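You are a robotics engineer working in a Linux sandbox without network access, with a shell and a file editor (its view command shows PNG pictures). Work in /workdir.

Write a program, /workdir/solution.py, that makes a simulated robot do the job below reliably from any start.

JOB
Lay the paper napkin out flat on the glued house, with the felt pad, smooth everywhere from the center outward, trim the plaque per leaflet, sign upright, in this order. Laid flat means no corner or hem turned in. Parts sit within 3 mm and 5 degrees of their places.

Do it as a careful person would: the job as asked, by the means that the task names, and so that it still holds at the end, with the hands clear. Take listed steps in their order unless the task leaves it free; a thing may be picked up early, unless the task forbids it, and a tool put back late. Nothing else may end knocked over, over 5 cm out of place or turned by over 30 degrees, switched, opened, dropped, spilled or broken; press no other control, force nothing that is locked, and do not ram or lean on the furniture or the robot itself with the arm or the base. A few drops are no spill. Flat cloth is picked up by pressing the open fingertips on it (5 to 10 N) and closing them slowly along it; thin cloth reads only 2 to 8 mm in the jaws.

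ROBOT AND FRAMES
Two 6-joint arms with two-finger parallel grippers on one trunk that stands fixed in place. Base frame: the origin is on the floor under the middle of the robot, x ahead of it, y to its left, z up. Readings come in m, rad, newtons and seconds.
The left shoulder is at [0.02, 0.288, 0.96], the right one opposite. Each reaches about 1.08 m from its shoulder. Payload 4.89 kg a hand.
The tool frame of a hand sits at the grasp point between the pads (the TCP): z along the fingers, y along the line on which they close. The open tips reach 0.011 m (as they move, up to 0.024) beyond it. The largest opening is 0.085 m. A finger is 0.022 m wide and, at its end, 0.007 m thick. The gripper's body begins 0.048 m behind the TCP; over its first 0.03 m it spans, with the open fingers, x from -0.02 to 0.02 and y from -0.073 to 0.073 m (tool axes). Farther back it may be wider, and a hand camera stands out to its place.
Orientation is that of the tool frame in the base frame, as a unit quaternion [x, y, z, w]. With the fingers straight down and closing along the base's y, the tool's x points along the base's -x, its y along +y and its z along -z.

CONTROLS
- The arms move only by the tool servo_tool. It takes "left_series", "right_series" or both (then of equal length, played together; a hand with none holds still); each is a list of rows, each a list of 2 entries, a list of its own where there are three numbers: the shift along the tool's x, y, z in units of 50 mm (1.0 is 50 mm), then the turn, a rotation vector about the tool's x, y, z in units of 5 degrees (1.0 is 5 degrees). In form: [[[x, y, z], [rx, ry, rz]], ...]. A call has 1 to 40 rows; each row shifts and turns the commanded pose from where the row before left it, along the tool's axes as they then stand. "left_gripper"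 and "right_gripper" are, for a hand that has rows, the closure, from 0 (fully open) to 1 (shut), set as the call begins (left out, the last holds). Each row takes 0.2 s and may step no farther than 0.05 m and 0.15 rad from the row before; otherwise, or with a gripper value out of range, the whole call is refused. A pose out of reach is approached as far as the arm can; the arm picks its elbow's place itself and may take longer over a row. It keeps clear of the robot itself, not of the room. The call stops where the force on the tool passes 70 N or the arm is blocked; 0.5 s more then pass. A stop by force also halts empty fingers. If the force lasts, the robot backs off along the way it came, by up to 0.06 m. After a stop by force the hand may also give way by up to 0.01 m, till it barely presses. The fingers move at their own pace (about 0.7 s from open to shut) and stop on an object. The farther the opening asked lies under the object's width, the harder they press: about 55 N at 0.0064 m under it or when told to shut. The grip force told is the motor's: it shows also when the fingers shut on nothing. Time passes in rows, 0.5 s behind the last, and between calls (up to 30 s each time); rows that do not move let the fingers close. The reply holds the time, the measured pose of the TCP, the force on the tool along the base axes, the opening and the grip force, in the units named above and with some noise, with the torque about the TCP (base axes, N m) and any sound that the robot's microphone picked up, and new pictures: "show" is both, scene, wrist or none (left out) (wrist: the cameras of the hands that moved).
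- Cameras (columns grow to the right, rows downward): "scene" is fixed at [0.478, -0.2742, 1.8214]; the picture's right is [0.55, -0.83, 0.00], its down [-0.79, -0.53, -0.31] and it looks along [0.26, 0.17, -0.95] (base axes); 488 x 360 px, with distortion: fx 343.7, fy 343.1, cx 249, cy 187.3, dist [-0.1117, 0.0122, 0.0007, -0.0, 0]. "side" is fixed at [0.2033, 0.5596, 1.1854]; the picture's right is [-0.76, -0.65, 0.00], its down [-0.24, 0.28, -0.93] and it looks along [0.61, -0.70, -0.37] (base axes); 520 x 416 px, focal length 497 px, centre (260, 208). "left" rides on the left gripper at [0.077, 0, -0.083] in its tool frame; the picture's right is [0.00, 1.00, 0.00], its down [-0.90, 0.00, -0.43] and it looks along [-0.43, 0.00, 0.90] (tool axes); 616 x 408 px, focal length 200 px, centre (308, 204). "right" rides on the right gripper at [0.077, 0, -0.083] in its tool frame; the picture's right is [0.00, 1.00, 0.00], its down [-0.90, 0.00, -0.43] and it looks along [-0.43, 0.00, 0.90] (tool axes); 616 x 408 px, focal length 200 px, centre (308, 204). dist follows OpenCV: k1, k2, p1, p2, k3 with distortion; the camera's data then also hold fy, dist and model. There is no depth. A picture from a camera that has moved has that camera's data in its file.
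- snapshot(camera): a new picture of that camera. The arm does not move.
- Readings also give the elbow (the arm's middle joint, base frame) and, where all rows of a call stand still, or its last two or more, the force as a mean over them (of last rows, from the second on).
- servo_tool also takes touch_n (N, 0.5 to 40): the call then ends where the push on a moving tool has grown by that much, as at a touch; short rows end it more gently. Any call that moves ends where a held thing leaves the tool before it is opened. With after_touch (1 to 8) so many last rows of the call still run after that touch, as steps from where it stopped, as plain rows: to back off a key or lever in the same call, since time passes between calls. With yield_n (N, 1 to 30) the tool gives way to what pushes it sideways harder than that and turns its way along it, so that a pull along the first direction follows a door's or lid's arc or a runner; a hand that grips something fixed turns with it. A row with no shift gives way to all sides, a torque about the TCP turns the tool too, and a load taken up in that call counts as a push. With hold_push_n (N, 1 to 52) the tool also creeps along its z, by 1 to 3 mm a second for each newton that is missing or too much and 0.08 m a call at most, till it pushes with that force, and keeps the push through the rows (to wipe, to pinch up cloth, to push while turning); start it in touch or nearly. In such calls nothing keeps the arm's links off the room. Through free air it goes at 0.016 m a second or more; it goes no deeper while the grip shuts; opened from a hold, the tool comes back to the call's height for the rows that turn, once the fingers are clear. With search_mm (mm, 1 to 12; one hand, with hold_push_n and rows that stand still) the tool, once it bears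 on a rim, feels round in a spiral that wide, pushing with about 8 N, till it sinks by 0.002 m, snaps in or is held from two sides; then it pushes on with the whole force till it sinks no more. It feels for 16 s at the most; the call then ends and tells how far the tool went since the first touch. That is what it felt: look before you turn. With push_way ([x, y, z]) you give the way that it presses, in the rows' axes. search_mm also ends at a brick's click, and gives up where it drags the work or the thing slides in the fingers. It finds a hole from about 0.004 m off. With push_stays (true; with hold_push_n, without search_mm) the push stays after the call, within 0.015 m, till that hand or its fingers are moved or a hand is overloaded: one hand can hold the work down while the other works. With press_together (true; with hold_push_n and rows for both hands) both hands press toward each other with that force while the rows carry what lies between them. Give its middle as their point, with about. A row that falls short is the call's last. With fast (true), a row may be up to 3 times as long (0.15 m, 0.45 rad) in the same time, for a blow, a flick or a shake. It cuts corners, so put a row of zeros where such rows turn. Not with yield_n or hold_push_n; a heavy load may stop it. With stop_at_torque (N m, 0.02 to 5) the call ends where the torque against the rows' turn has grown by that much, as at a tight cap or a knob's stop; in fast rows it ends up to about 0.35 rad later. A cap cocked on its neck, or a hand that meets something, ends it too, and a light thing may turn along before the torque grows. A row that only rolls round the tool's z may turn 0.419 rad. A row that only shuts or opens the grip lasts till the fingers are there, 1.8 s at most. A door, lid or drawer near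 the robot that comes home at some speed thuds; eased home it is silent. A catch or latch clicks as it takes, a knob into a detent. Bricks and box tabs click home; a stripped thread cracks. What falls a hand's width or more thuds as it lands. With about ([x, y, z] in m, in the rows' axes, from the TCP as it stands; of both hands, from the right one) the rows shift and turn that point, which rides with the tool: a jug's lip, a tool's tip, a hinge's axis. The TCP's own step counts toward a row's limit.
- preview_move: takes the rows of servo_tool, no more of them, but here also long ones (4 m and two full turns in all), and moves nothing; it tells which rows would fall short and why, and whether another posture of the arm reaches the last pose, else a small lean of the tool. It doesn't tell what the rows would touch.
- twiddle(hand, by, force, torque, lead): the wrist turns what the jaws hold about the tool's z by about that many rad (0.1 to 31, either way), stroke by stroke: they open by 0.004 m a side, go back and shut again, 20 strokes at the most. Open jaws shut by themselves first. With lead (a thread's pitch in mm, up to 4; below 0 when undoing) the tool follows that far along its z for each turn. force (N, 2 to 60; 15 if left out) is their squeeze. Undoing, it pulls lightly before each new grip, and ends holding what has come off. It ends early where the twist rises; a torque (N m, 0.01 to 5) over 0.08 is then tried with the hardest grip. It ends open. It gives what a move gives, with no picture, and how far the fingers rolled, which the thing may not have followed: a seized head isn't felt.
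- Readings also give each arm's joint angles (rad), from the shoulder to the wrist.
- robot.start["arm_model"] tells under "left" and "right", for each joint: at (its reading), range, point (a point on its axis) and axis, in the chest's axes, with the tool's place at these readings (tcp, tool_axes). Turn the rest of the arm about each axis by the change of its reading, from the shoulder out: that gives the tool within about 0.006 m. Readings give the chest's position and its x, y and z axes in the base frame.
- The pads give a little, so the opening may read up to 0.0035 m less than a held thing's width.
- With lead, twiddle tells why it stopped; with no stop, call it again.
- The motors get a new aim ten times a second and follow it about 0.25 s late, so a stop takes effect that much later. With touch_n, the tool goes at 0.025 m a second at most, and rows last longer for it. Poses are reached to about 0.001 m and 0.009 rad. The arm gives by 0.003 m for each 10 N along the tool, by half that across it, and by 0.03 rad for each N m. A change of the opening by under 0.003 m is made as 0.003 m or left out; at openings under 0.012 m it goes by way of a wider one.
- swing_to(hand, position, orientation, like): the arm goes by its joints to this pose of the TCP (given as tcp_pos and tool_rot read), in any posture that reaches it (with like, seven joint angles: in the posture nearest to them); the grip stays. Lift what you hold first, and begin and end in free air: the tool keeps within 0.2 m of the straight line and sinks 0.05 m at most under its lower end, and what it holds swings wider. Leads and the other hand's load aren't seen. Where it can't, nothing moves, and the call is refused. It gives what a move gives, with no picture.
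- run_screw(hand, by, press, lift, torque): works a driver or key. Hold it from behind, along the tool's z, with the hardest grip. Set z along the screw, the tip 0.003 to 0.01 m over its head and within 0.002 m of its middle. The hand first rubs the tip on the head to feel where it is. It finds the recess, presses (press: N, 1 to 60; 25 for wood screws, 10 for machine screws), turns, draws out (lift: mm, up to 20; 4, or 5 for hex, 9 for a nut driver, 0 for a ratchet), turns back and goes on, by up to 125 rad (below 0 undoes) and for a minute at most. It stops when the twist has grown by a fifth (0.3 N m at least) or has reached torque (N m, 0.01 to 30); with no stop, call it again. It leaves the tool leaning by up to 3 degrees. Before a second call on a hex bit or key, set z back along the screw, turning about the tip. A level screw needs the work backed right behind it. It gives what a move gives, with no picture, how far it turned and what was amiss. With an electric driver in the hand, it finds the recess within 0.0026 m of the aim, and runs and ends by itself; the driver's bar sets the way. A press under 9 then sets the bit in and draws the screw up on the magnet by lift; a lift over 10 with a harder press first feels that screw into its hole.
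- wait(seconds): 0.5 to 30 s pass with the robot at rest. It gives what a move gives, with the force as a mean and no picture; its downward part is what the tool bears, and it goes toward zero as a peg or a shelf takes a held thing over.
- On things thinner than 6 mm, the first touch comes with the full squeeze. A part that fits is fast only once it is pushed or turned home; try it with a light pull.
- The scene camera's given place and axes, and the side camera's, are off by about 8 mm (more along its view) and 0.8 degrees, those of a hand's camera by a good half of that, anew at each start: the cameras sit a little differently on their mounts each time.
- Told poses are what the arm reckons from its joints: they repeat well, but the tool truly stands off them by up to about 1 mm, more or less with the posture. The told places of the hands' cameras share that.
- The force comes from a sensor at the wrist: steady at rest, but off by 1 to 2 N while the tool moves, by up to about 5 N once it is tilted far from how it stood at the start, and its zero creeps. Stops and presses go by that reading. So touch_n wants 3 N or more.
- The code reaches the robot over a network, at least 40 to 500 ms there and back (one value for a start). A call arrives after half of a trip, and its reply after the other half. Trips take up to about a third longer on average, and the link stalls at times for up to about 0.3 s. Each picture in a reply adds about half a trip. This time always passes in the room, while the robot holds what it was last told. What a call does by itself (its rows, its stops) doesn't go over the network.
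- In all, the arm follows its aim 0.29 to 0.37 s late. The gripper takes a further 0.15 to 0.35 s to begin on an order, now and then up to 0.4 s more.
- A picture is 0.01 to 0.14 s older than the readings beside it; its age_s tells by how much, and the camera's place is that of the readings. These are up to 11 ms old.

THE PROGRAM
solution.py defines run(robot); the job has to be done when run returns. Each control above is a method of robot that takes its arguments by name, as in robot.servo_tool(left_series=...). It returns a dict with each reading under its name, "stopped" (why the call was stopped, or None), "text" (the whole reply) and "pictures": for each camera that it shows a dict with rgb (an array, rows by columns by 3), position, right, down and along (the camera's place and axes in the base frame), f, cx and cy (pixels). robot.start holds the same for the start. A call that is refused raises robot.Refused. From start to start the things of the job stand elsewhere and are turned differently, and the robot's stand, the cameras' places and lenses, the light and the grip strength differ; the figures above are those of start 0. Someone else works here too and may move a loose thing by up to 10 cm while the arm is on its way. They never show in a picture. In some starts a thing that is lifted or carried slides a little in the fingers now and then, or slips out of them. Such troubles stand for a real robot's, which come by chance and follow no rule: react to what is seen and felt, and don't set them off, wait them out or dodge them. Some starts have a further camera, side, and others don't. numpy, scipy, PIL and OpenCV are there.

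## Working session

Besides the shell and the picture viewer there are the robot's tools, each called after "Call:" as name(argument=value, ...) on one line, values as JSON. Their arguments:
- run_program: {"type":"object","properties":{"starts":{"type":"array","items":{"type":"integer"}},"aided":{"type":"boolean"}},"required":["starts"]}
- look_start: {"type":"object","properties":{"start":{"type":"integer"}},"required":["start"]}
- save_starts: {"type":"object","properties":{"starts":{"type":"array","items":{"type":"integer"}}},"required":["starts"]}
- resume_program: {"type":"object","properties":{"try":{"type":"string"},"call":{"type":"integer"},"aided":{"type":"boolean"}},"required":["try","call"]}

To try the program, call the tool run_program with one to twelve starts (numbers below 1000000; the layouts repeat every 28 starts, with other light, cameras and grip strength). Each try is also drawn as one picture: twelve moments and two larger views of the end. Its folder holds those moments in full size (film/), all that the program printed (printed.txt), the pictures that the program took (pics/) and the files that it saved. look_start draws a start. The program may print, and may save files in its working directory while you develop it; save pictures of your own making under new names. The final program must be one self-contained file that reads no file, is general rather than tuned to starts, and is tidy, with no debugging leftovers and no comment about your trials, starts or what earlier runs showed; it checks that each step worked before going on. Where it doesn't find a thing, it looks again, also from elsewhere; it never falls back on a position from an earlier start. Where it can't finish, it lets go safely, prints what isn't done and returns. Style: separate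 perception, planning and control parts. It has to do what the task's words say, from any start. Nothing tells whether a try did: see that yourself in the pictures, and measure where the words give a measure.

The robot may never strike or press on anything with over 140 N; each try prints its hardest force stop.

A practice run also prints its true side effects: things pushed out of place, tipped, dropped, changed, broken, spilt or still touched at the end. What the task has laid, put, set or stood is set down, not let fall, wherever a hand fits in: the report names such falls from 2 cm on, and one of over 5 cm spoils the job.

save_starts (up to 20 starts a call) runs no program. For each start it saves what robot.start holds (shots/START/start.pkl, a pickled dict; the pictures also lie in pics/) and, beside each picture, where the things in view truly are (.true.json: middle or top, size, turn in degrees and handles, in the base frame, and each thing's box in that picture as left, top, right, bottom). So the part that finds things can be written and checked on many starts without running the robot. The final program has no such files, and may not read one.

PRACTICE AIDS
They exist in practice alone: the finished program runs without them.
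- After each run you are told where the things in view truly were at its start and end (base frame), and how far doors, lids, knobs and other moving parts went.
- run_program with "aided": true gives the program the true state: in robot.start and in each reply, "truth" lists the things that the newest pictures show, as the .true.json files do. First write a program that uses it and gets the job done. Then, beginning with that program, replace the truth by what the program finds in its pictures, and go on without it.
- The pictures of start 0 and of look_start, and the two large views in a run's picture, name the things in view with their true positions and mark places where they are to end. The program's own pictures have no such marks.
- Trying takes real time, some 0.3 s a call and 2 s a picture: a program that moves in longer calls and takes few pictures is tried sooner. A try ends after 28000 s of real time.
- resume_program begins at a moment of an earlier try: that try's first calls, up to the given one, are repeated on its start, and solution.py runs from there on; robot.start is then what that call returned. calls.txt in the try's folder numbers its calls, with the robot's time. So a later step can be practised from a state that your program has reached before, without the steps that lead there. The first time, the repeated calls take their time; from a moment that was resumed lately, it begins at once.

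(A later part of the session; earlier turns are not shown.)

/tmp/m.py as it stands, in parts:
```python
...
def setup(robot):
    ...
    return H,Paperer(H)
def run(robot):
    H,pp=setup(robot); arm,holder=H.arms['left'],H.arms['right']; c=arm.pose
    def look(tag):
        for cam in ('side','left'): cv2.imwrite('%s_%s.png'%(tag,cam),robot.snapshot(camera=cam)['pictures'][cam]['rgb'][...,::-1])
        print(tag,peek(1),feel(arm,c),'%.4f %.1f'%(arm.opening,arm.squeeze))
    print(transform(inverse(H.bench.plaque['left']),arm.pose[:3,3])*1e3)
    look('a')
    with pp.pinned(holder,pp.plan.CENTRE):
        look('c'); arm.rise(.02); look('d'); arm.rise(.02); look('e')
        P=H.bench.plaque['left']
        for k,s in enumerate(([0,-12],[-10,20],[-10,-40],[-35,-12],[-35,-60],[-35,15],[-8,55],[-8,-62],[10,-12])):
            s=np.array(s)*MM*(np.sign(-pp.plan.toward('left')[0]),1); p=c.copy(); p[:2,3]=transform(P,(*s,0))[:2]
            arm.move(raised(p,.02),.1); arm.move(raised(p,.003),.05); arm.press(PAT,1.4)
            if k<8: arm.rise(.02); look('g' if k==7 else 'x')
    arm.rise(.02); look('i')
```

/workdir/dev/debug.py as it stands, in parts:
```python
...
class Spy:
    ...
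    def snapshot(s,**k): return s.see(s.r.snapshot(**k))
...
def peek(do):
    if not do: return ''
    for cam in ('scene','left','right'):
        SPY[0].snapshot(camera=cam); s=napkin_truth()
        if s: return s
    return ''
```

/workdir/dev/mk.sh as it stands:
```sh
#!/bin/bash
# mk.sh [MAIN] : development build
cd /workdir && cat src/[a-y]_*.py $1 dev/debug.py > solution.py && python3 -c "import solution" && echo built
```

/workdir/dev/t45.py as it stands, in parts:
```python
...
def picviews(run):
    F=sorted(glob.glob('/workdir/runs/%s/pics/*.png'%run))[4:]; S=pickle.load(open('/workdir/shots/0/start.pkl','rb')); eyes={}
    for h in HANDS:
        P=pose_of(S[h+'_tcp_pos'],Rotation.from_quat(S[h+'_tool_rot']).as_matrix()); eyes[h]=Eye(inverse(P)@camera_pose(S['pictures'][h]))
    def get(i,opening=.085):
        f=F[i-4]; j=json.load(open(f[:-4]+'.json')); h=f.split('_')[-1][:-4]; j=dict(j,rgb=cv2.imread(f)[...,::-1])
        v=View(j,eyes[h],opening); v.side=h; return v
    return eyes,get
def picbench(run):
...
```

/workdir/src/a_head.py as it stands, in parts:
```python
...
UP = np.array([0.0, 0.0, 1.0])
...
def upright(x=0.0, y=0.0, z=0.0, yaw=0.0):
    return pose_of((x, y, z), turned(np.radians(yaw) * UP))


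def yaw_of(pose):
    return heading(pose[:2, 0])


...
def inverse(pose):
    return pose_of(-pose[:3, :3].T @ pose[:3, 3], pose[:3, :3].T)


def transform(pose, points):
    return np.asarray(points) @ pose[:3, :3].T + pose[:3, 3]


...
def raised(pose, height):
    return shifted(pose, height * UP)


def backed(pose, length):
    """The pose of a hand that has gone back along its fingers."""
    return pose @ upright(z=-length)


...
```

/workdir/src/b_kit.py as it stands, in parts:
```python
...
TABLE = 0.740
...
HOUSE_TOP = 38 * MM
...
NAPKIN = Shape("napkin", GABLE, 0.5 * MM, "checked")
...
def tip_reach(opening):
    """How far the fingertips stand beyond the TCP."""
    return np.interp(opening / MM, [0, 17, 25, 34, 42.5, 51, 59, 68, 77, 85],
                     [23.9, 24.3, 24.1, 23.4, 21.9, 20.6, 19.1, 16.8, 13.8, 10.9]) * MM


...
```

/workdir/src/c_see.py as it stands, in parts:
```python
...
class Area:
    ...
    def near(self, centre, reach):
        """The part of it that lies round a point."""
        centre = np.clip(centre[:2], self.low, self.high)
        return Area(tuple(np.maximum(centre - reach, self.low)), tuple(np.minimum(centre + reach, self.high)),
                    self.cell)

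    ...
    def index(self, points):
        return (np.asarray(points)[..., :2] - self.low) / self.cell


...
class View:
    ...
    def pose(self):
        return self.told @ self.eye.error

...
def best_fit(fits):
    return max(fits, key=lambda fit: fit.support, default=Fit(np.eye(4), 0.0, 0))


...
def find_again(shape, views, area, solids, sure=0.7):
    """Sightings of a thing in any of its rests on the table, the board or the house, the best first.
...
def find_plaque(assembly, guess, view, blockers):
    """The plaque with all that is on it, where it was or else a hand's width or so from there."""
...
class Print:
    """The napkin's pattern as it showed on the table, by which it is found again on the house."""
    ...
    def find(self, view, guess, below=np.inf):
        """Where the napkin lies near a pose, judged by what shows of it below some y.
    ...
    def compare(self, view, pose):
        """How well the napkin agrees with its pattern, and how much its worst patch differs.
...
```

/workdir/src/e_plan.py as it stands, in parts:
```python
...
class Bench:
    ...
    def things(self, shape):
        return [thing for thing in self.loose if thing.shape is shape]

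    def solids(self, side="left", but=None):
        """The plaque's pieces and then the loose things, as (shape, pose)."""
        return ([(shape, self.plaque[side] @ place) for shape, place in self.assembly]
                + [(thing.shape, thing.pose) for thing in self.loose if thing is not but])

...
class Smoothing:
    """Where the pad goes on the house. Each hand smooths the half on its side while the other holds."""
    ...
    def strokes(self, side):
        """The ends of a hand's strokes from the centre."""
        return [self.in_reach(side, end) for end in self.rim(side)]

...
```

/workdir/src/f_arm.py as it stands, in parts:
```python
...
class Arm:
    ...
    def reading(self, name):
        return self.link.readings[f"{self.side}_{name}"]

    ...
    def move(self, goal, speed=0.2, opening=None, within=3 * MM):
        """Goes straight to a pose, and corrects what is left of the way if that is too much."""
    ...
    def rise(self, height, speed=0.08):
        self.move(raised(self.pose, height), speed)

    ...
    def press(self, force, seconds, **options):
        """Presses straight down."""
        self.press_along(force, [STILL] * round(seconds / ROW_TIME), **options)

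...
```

View /workdir/v/a.png

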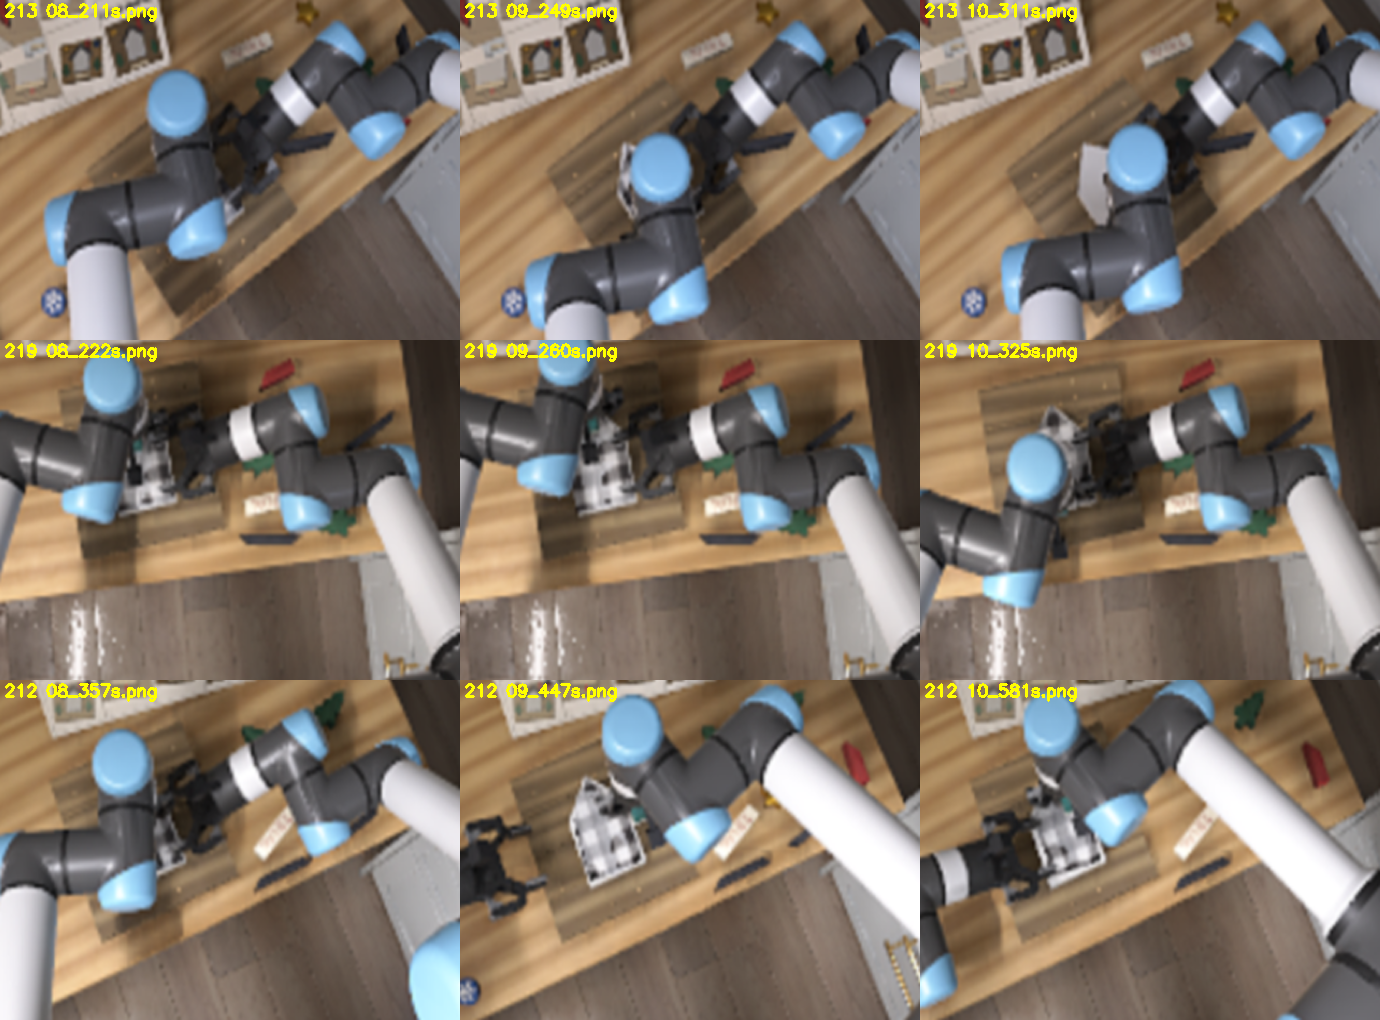

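```bash
cd /workdir; python3 - <<'E'
s=open('dev/x_7.py').read()
s=s[:s.index("def run(robot)")]+'''def run(robot):
    H,pp=setup(robot); P=H.bench.plaque['left']
    for cam in ('side','scene','left','right'):
        try: cv2.imwrite('m_%s.png'%cam,robot.snapshot(camera=cam)['pictures'][cam]['rgb'][...,::-1])
        except Exception: pass
    for a in H.arms.values():
        tip=transform(inverse(P)@a.pose,tip_reach(a.opening)*UP)*1e3
        print(a.side,'tip',tip,'F',np.array(a.reading('ft_force')),'T',np.array(a.reading('wrist_torque')),'%.4f'%a.opening,'axis',(inverse(P)@a.pose)[:3,2]*100)
'''
open('dev/x_8.py','w').write(s)
E
cat dev/model.py dev/x_8.py > /tmp/m.py; dev/mk.sh /tmp/m.py
```

```text
built
```

Call:
resume_program(try="097_start219", call=191, aided=true)

```text
start 219: the program ran to its end; ended at 348 s after 7 calls; force stops 1, the hardest at 72 N; side effects: ply is still touched; picture: runs/098_start219/film.png
truly, at the start (base frame, m): paper napkin middle [0.732, 0.222, 0.741], its own corners [[0.664, 0.276, 0.74], [0.664, 0.168, 0.74], [0.772, 0.168, 0.74], [0.773, 0.276, 0.741]], 100% lying open; glued house top [0.788, -0.004, 0.778], turned -85.0 degrees; felt pad middle [0.89, 0.228, 0.759], turned -131.0 degrees; plaque middle [0.8, -0.003, 0.759], turned -85.0 degrees; roof slat middle [0.642, -0.23, 0.756], turned -97.0 degrees; roof slat middle [0.793, -0.442, 0.756], turned -64.0 degrees; chimney middle [0.906, -0.272, 0.755], turned -162.0 degrees; flat tree middle [0.77, -0.236, 0.753], turned -174.0 degrees; flat tree middle [0.656, -0.351, 0.753], turned -1.0 degrees; star middle [0.775, -0.326, 0.75], turned 69.0 degrees; snowflake disc middle [0.717, 0.313, 0.75], turned 142.0 degrees; noel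 sign middle [0.703, -0.24, 0.75], turned -85.0 degrees; gold tree middle [0.677, 0.407, 0.772], turned 180.0 degrees; tiny house middle [0.677, 0.475, 0.773], turned -84.0 degrees
truly, at the end (base frame, m): paper napkin middle [0.798, -0.008, 0.783], its own corners [[0.728, 0.028, 0.798], [0.744, -0.063, 0.779], [0.842, -0.053, 0.785], [0.829, 0.039, 0.787]], 88% lying open; glued house top [0.788, -0.004, 0.778], turned -85.0 degrees; felt pad middle [0.823, -0.006, 0.798], turned 179.0 degrees; plaque middle [0.8, -0.003, 0.759], turned -85.0 degrees; roof slat middle [0.642, -0.23, 0.756], turned -97.0 degrees; roof slat middle [0.793, -0.442, 0.756], turned -64.0 degrees; chimney middle [0.906, -0.272, 0.755], turned -162.0 degrees; flat tree middle [0.77, -0.236, 0.753], turned -174.0 degrees; flat tree middle [0.656, -0.351, 0.753], turned -1.0 degrees; star middle [0.775, -0.326, 0.75], turned 69.0 degrees; snowflake disc middle [0.717, 0.313, 0.75], turned 142.0 degrees; noel sign middle [0.703, -0.24, 0.75], turned -85.0 degrees; leaflet middle [1.093, -0.01, 0.873], turned -90.0 degrees; gold tree middle [0.677, 0.407, 0.772], turned 180.0 degrees
nap d[ 6.6 14.9] rot4 L[-14  -9 -14  -6] z[21  2  6  9] top21 open0.87
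left tip [ 5.3 21.9 42.4] F [-8.7  2.7  0.9] T [-0.1 -0.  -0.2] 0.0280 axis [  0.   -3.8 -99.9]
right tip [33.9 -5.5 49. ] F [ 9.1 -1.1  0.3] T [ 0.3  0.1 -0.2] 0.0655 axis [-88.    4.2 -47.3]
```

```bash
cd /workdir; python3 - <<'E'
import cv2,numpy as np,glob
ims=[cv2.imread(f) for f in sorted(glob.glob('/workdir/runs/098_start219/m_*.png'))]
ims=[cv2.resize(i,(int(i.shape[1]*420/i.shape[0]),420)) for i in ims]
cv2.imwrite('/workdir/v/a.png',np.hstack([ims[0],ims[1]]) if len(ims)<4 else np.vstack([np.hstack(ims[:2])[:,:1090],np.hstack(ims[2:]+[ims[0]])[:,:1090]])); print(len(ims))
E
```

```text
4
```

View /workdir/v/a.png

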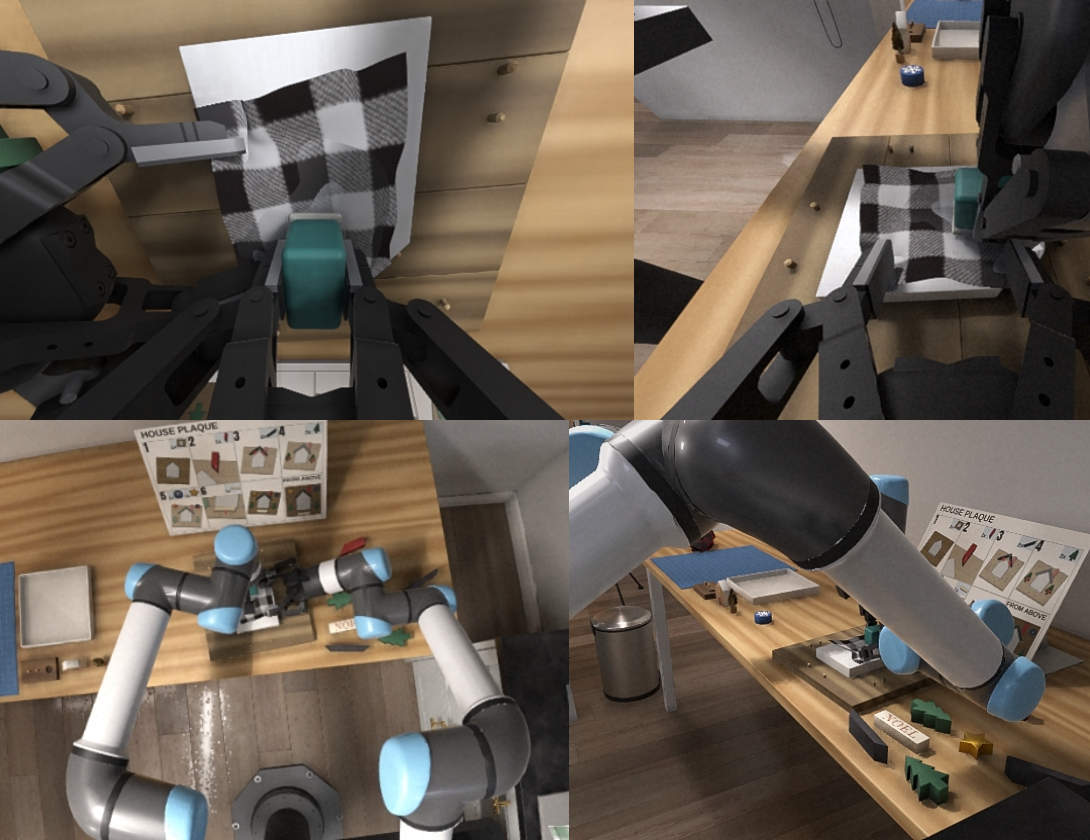

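```bash
cd /workdir; cat > dev/t47.py <<'E'
exec(open('dev/t45.py').read().split("if __name__=='__main__':\n    B,pl")[0])
for run,P,calls in (('097_start219',upright(.8,-.003,TABLE,-85),(109,)),('097_start213',upright(.768,-.032,TABLE,-86),(123,)),('097_start217',upright(.799,.011,TABLE,85),(135,)),('097_start212',upright(.782,.036,TABLE,-90),(104,258))):
    eyes,get=picviews(run); F=sorted(glob.glob('/workdir/runs/%s/pics/*.png'%run))
    for c in calls:
        i=[k for k,f in enumerate(F) if '/%03d_'%c in f][0]; v=get(i); print(run,c,(inverse(P)@v.tool)[:3,3]*1e3,yaw_of(inverse(P)@v.tool))
E
python3 dev/t47.py
```

```text
097_start219 109 [  0.4372 -15.522  107.6149] -90.26807438946507
097_start213 123 [ -0.7822 -12.4878 105.8586] -90.98377458038287
097_start217 135 [ -1.4659 -13.3571 106.218 ] 89.95447583616497
097_start212 104 [ 11.9127  -2.0669 108.8248] -90.18701137123212
097_start212 258 [ 12.8746  -5.0426 106.3513] -90.32433036410863
```

Call:
resume_program(try="097_start213", call=162, aided=true)

```text
start 213: the program ran to its end; ended at 281 s after 7 calls; force stops 0; side effects: ply is still touched; picture: runs/099_start213/film.png
truly, at the start (base frame, m): paper napkin middle [0.732, 0.172, 0.741], its own corners [[0.664, 0.226, 0.74], [0.664, 0.118, 0.74], [0.772, 0.118, 0.74], [0.772, 0.226, 0.741]], 100% lying open; glued house top [0.756, -0.033, 0.778], turned -86.0 degrees; felt pad middle [0.832, 0.247, 0.759], turned 36.0 degrees; plaque middle [0.768, -0.032, 0.759], turned -86.0 degrees; roof slat middle [0.713, -0.252, 0.756], turned -112.0 degrees; roof slat middle [0.732, -0.51, 0.756], turned 154.0 degrees; chimney middle [0.661, -0.409, 0.755], turned -56.0 degrees; flat tree middle [0.819, -0.254, 0.753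], turned -62.0 degrees; flat tree middle [0.751, -0.404, 0.753], turned 14.0 degrees; star middle [0.902, -0.395, 0.75], turned 70.0 degrees; snowflake disc middle [0.756, 0.26, 0.75], turned -127.0 degrees; noel sign middle [0.91, -0.255, 0.75], turned -100.0 degrees; gold tree middle [0.677, 0.357, 0.772], turned -180.0 degrees; tiny house middle [0.677, 0.425, 0.773], turned -84.0 degrees; favor base middle [0.675, 0.53, 0.753], turned -90.0 degrees
truly, at the end (base frame, m): paper napkin middle [0.745, -0.019, 0.779], its own corners [[0.684, 0.014, 0.785], [0.697, -0.087, 0.779], [0.778, -0.037, 0.787], [0.771, 0.028, 0.778]], 72% lying open; glued house top [0.756, -0.033, 0.778], turned -86.0 degrees; felt pad middle [0.783, 0.01, 0.798], turned 3.0 degrees; plaque middle [0.768, -0.032, 0.759], turned -86.0 degrees; roof slat middle [0.713, -0.252, 0.756], turned -112.0 degrees; roof slat middle [0.732, -0.51, 0.756], turned 154.0 degrees; chimney middle [0.661, -0.409, 0.755], turned -56.0 degrees; flat tree middle [0.819, -0.254, 0.753], turned -62.0 degrees; flat tree middle [0.751, -0.404, 0.753], turned 14.0 degrees; star middle [0.902, -0.395, 0.75], turned 70.0 degrees; snowflake disc middle [0.756, 0.26, 0.75], turned -127.0 degrees; noel sign middle [0.91, -0.255, 0.75], turned -100.0 degrees; leaflet middle [1.109, 0.065, 0.873], turned -102.0 degrees; gold tree middle [0.677, 0.357, 0.772], turned -180.0 degrees; tiny house middle [0.677, 0.425, 0.773], turned -84.0 degrees
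nap d[-15.5  -4.6] rot3 L[ -6 -12 -42 -20] z[7 1 9 0] top12 open0.72
left tip [-40.9  18.3  42.2] F [-1.1 -1.2  3.1] T [-0.1 -0.   0. ] 0.0281 axis [   0.4   -0.  -100. ]
right tip [ 31.3 -22.1  48.6] F [-5.2 -2.6  7.8] T [-0.  -0.1 -0.8] 0.0684 axis [-88.3   1.1 -47. ]
```

```bash
cd /workdir; awk '$1>=284 && $1<=316 {printf "%s:%s%s ",$1,$2,($4=="snapshot"?"S":"")}' runs/097_start212/calls.txt; cp -r src src_pinned_1830; diff <(sed -n '/class Paperer/,$p' src_old_1700/h_paper.py) <(sed -n '/class Paperer/,$p' src/h_paper.py) | wc -l
```

```text
284:560.1 285:561.9 286:563.6 287:566.1 288:570.6 289:572.0 290:574.0 291:575.5 292:577.9 293:581.5 294:582.8 295:584.2 296:585.9 297:587.5 298:589.8 299:593.9 300:595.2 301:597.2 302:598.7 303:601.1 304:605.0 305:606.4 306:607.7 307:609.5 308:611.0 309:613.4 310:615.1 311:618.7 312:620.3 313:622.3 314:626.4 315:630.8 316:631.3S 67
```

```bash
cd /workdir; python3 - <<'E'
s=open('dev/x_7.py').read()
s=s[:s.index("def run(robot)")]+'''def run(robot):
    H,pp=setup(robot); P=H.bench.plaque['left']; holder,arm=H.arms['left'],H.arms['right']
    def look(tag):
        for cam in ('left','right'): cv2.imwrite('%s_%s.png'%(tag,cam),robot.snapshot(camera=cam)['pictures'][cam]['rgb'][...,::-1])
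        print(tag,peek(1),*['%s tip%s F%s'%(a.side[0],transform(inverse(P)@a.pose,tip_reach(a.opening)*UP)*1e3,np.array(a.reading('ft_force'))) for a in H.arms.values()])
    look('a')
    for t in 'bcd':
        holder.move(raised(backed(holder.pose,.03),.0107),.05); look(t)
    arm.rise(.02); look('e')
'''
open('dev/x_9.py','w').write(s)
E
cat dev/model.py dev/x_9.py > /tmp/m.py; dev/mk.sh /tmp/m.py
```

```text
built
```

Call:
resume_program(try="097_start212", call=310, aided=true)

```text
start 212: the program ran to its end; ended at 630 s after 22 calls; force stops 0; side effects: ply is still touched; picture: runs/100_start212/film.png
truly, at the start (base frame, m): paper napkin middle [0.732, 0.222, 0.741], its own corners [[0.664, 0.276, 0.74], [0.664, 0.168, 0.74], [0.772, 0.168, 0.74], [0.772, 0.276, 0.741]], 100% lying open; glued house top [0.78, 0.024, 0.778], turned -90.0 degrees; felt pad middle [0.78, 0.349, 0.759], turned 2.0 degrees; plaque middle [0.792, 0.024, 0.759], turned -90.0 degrees; roof slat middle [0.626, -0.185, 0.756], turned 91.0 degrees; roof slat middle [0.639, -0.345, 0.756], turned -79.0 degrees; chimney middle [0.707, -0.467, 0.755], turned 84.0 degrees; flat tree middle [0.841, -0.238, 0.753], turned -54.0 degrees; flat tree middle [0.84, -0.392, 0.753], turned -154.0 degrees; star middle [0.718, -0.298, 0.75], turned 171.0 degrees; snowflake disc middle [0.647, 0.344, 0.75], turned 54.0 degrees; noel sign middle [0.69, -0.205, 0.75], turned -65.0 degrees; gold tree middle [0.677, 0.407, 0.772], turned -180.0 degrees; tiny house middle [0.677, 0.475, 0.773], turned -84.0 degrees; favor base middle [0.675, 0.58, 0.753], turned -90.0 degrees; white tray middle [0.84, 0.525, 0.751], turned -90.0 degrees
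truly, at the end (base frame, m): paper napkin middle [0.755, 0.104, 0.813], its own corners [[0.725, 0.158, 0.868], [0.709, 0.09, 0.818], [0.776, 0.055, 0.784], [0.77, 0.125, 0.795]], 44% lying open; glued house top [0.767, 0.041, 0.778], turned -90.0 degrees; felt pad middle [0.781, 0.017, 0.815], turned 1.0 degrees; plaque middle [0.779, 0.041, 0.759], turned -90.0 degrees; roof slat middle [0.626, -0.185, 0.756], turned 91.0 degrees; roof slat middle [0.639, -0.345, 0.756], turned -79.0 degrees; chimney middle [0.707, -0.467, 0.755], turned 84.0 degrees; flat tree middle [0.841, -0.238, 0.753], turned -54.0 degrees; flat tree middle [0.84, -0.392, 0.753], turned -154.0 degrees; star middle [0.718, -0.298, 0.75], turned 171.0 degrees; snowflake disc middle [0.647, 0.344, 0.75], turned 54.0 degrees; noel sign middle [0.69, -0.205, 0.75], turned -65.0 degrees; gold tree middle [0.677, 0.407, 0.772], turned -180.0 degrees; leaflet middle [1.072, -0.092, 0.873], turned -98.0 degrees; tiny house middle [0.677, 0.475, 0.773], turned -84.0 degrees; white tray middle [0.84, 0.525, 0.751], turned -90.0 degrees
nap d[1.9 3.6] rot-5 L[ -6  -3 -15 -18] z[14 10  4  5] top16 open0.92
a nap d[1.9 3.6] rot-5 L[ -6  -3 -15 -18] z[14 10  4  5] top16 open0.92 l tip[-34.7 -24.   53.4] F[-0.3 -4.4  2. ] r tip[  7.3 -11.6  42.4] F[-0.7 -1.7  4. ]
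b nap d[-13.4   9.7] rot-2 L[-18 -22 -21 -15] z[39 10 13  4] top41 open0.77 l tip[-60.4 -24.2  78.1] F[ 1.5 -6.7  0.1] r tip[  6.5 -11.7  42.4] F[-0.7  0.6  4. ]
c nap d[-29.9   9.9] rot-4 L[-17 -28 -36   1] z[64  7  0  5] top66 open0.59 l tip[-86.4 -23.8 103.4] F[ 2.1 -7.7 -1. ] r tip[  6.7 -11.8  42.3] F[-1.6  0.   4.1]
d nap d[-63.8  -4.1] rot-4 L[-22 -25 -37 -16] z[90 40  6 17] top92 open0.44 l tip[-113.4  -24.9  129.3] F[-1.1 -3.6  2. ] r tip[  6.9 -11.8  42. ] F[-0.8 -0.1  3.3]
e nap d[-63.6  -4.1] rot-4 L[-21 -26 -37 -16] z[90 40  6 17] top92 open0.44 l tip[-113.3  -24.8  129. ] F[-0.9 -3.8  1.8] r tip[  7.5 -12.1  59.6] F[-0.6 -0.9 -0.7]
```

```bash
cd /workdir; python3 - <<'E'
import cv2,numpy as np
R='runs/100_start212/'
cv2.imwrite('v/a.png',np.vstack([np.hstack([cv2.resize(cv2.imread(R+t+'_%s.png'%c)[y:y+250,x:x+360],(500,347),interpolation=cv2.INTER_CUBIC) for t in 'abd']) for c,y,x in (('left',130,128),('right',40,200))]))
E
```

```text
(no output)
```

View /workdir/v/a.png

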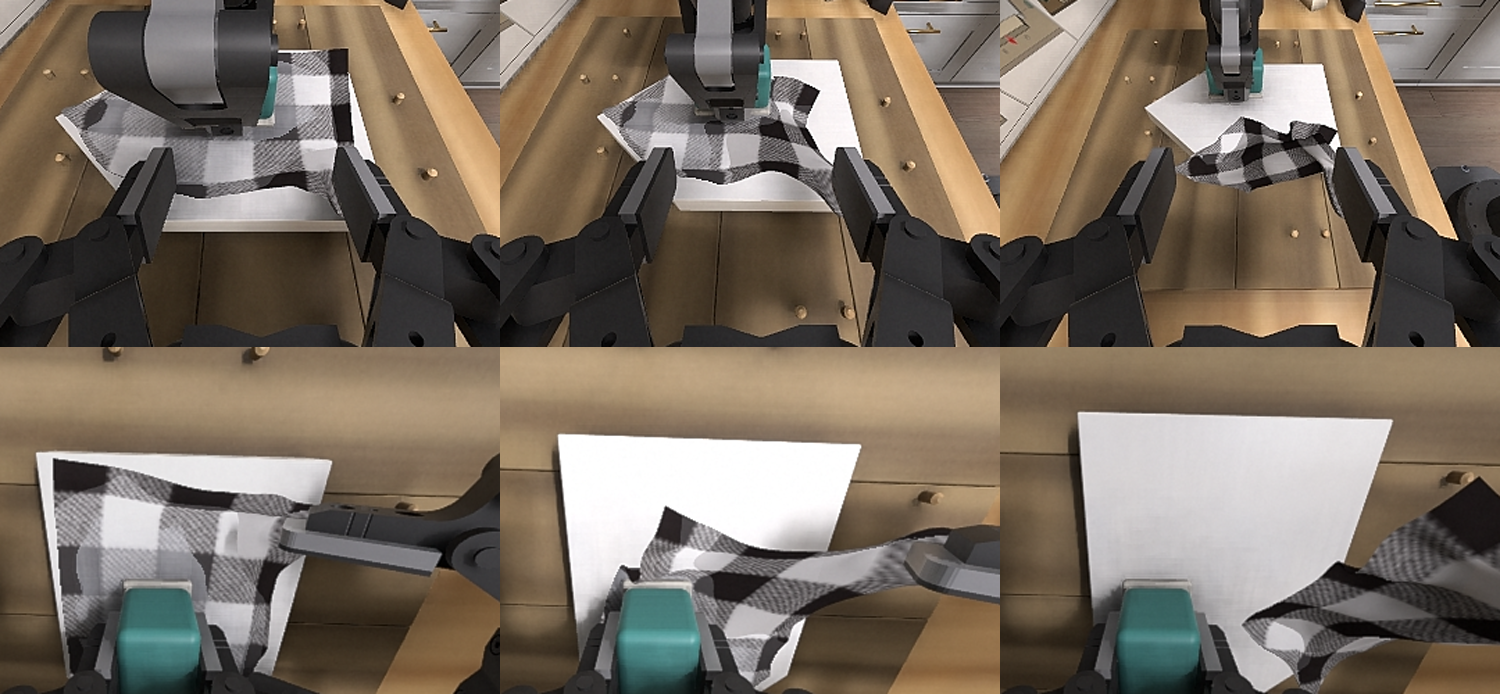

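```bash
cd /workdir; python3 - <<'E'
s=open('dev/x_9.py').read()
s=s[:s.index("    look('a')")]+'''    arm.press(10,1.0,push_stays=True); look('a')
    holder.move(raised(backed(holder.pose,.01),.01),.03); look('b')
    holder.move(raised(backed(holder.pose,.02),.007),.03); look('c')
    holder.move(raised(backed(holder.pose,.06),.015),.05); look('d')
    arm.rise(.02); look('e'); print(arm.opening,arm.squeeze)
'''
open('dev/x_10.py','w').write(s)
E
cat dev/model.py dev/x_10.py > /tmp/m.py; dev/mk.sh /tmp/m.py
```

```text
built
```

Call:
resume_program(try="097_start212", call=310, aided=true)

```text
start 212: the program ran to its end; ended at 634 s after 24 calls; force stops 0; side effects: ply is still touched; picture: runs/101_start212/film.png
truly, at the start (base frame, m): paper napkin middle [0.732, 0.222, 0.741], its own corners [[0.664, 0.276, 0.74], [0.664, 0.168, 0.74], [0.772, 0.168, 0.74], [0.772, 0.276, 0.741]], 100% lying open; glued house top [0.78, 0.024, 0.778], turned -90.0 degrees; felt pad middle [0.78, 0.349, 0.759], turned 2.0 degrees; plaque middle [0.792, 0.024, 0.759], turned -90.0 degrees; roof slat middle [0.626, -0.185, 0.756], turned 91.0 degrees; roof slat middle [0.639, -0.345, 0.756], turned -79.0 degrees; chimney middle [0.707, -0.467, 0.755], turned 84.0 degrees; flat tree middle [0.841, -0.238, 0.753], turned -54.0 degrees; flat tree middle [0.84, -0.392, 0.753], turned -154.0 degrees; star middle [0.718, -0.298, 0.75], turned 171.0 degrees; snowflake disc middle [0.647, 0.344, 0.75], turned 54.0 degrees; noel sign middle [0.69, -0.205, 0.75], turned -65.0 degrees; gold tree middle [0.677, 0.407, 0.772], turned -180.0 degrees; tiny house middle [0.677, 0.475, 0.773], turned -84.0 degrees; favor base middle [0.675, 0.58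, 0.753], turned -90.0 degrees; white tray middle [0.84, 0.525, 0.751], turned -90.0 degrees
truly, at the end (base frame, m): paper napkin middle [0.747, 0.095, 0.808], its own corners [[0.726, 0.158, 0.866], [0.712, 0.118, 0.794], [0.744, 0.045, 0.781], [0.766, 0.104, 0.792]], 39% lying open; glued house top [0.777, 0.028, 0.778], turned -90.0 degrees; felt pad middle [0.781, 0.018, 0.817], turned 1.0 degrees; plaque middle [0.789, 0.028, 0.759], turned -90.0 degrees; roof slat middle [0.626, -0.185, 0.756], turned 91.0 degrees; roof slat middle [0.639, -0.345, 0.756], turned -79.0 degrees; chimney middle [0.707, -0.467, 0.755], turned 84.0 degrees; flat tree middle [0.841, -0.238, 0.753], turned -54.0 degrees; flat tree middle [0.84, -0.392, 0.753], turned -154.0 degrees; star middle [0.718, -0.298, 0.75], turned 171.0 degrees; snowflake disc middle [0.647, 0.344, 0.75], turned 54.0 degrees; noel sign middle [0.69, -0.205, 0.75], turned -65.0 degrees; gold tree middle [0.677, 0.407, 0.772], turned -180.0 degrees; leaflet middle [1.072, -0.092, 0.873], turned -98.0 degrees; tiny house middle [0.677, 0.475, 0.773], turned -84.0 degrees; white tray middle [0.84, 0.525, 0.751], turned -90.0 degrees
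nap d[1.9 3.6] rot-5 L[ -6  -3 -15 -18] z[14 10  4  5] top16 open0.92
a nap d[1.9 3.6] rot-5 L[ -7  -3 -16 -19] z[14 10  5  5] top16 open0.92 l tip[-34.5 -24.1  53.6] F[-0.4 -4.4  2.1] r tip[  7.4 -11.1  42.1] F[-0.2 -2.7  9. ]
b nap d[-3.9  5.2] rot-2 L[-15  -8 -16 -15] z[28 18  5  5] top30 open0.86 l tip[-41.7 -24.3  67.4] F[ 0.9 -8.2 -0.9] r tip[  7.  -11.4  42. ] F[-0.7 -1.6  9. ]
c nap d[-17.2   7.2] rot-2 L[-16 -23 -30  -8] z[44  9 12  5] top46 open0.73 l tip[-59.6 -23.9  83.5] F[ 2.8 -9.  -2. ] r tip[  5.8 -11.7  42.4] F[-0.9  1.8 10.7]
d nap d[-68.3 -24. ] rot-19 L[-24 -27 -44  -7] z[89 16  3 14] top91 open0.4 l tip[-113.8  -24.5  128.7] F[-1.1 -3.8  2. ] r tip[  6.  -12.1  41.7] F[-2.6  1.   9.6]
e nap d[-68.  -23.8] rot-20 L[-24 -27 -44  -8] z[88 16  3 14] top91 open0.4 l tip[-113.8  -24.4  128. ] F[-0.9 -3.8  2.1] r tip[  6.2 -12.2  62. ] F[-0.3 -0.8 -0.8]
0.0279 2.2
```

```bash
cd /workdir; cat > dev/t48.py <<'E'
exec(open('dev/t45.py').read().split("if __name__=='__main__':\n    B,pl")[0])
for run,c0,cs in (('097_start219',45,(94,)),('097_start213',45,(108,)),('097_start212',45,(89,241))):
    B,pl,get=picbench(run); F=sorted(glob.glob('/workdir/runs/%s/pics/*.png'%run)); at=lambda c:get([k for k,f in enumerate(F) if '/%03d_'%c in f][0])
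    v=at(c0); n=B.things(NAPKIN)[0]; f=best_fit(find_again(NAPKIN,[v],B.worktop.near(n.pose[:3,3],.16),B.solids(but=n),.7)); pr=Print(v,f.pose)
    for c in cs:
        v=at(c); P=find_plaque(B.assembly,B.plaque[v.side],v,[]).pose; top=raised(P,HOUSE_TOP); g=pr.find(v,top); L=inverse(top)@g.pose
        print(run,c,P[:2,3],round(yaw_of(P),1),L[:2,3]*1e3,yaw_of(L),g.support,pr.compare(v,g.pose))
    sm=Smoothing(B,K); print(np.round(np.array(sm.strokes('left'))*1e3).tolist())
E
python3 dev/t48.py
```

```text
097_start219 94 [ 0.7977 -0.004 ] -85.5 [-2.      1.3333] 1.8516222947743032e-15 0.7022661566734314 (np.float32(0.66398174), np.float32(0.5772474))
[[-43.0, -12.0], [-43.0, -41.0], [-43.0, 18.0], [-43.0, -71.0], [-29.0, 34.0], [-14.0, -71.0], [-14.0, 50.0], [-6.0, 66.0]]
097_start213 108 [ 0.7685 -0.0308] -86.5 [-1.6666  1.9942] 0.9999999999999927 0.6125869154930115 (np.float32(0.66294813), np.float32(0.546356))
[[-43.0, -12.0], [-43.0, -41.0], [-43.0, 18.0], [-43.0, -71.0], [-29.0, 34.0], [-14.0, -71.0], [-14.0, 50.0]]
097_start212 89 [0.7922 0.0233] -90.1 [-1.6297  0.7472] -1.9999999999999976 0.6621476411819458 (np.float32(0.6593333), np.float32(0.6753992))
097_start212 241 [0.7908 0.0239] -90.1 [-1.9957  0.9956] -0.7499999999999998 0.6088010668754578 (np.float32(0.5847313), np.float32(0.8983578))
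[[-43.0, -12.0], [-43.0, -41.0], [-43.0, 18.0], [-43.0, -71.0], [-29.0, 34.0], [-14.0, -71.0], [-14.0, 50.0], [-6.0, 66.0]]
```

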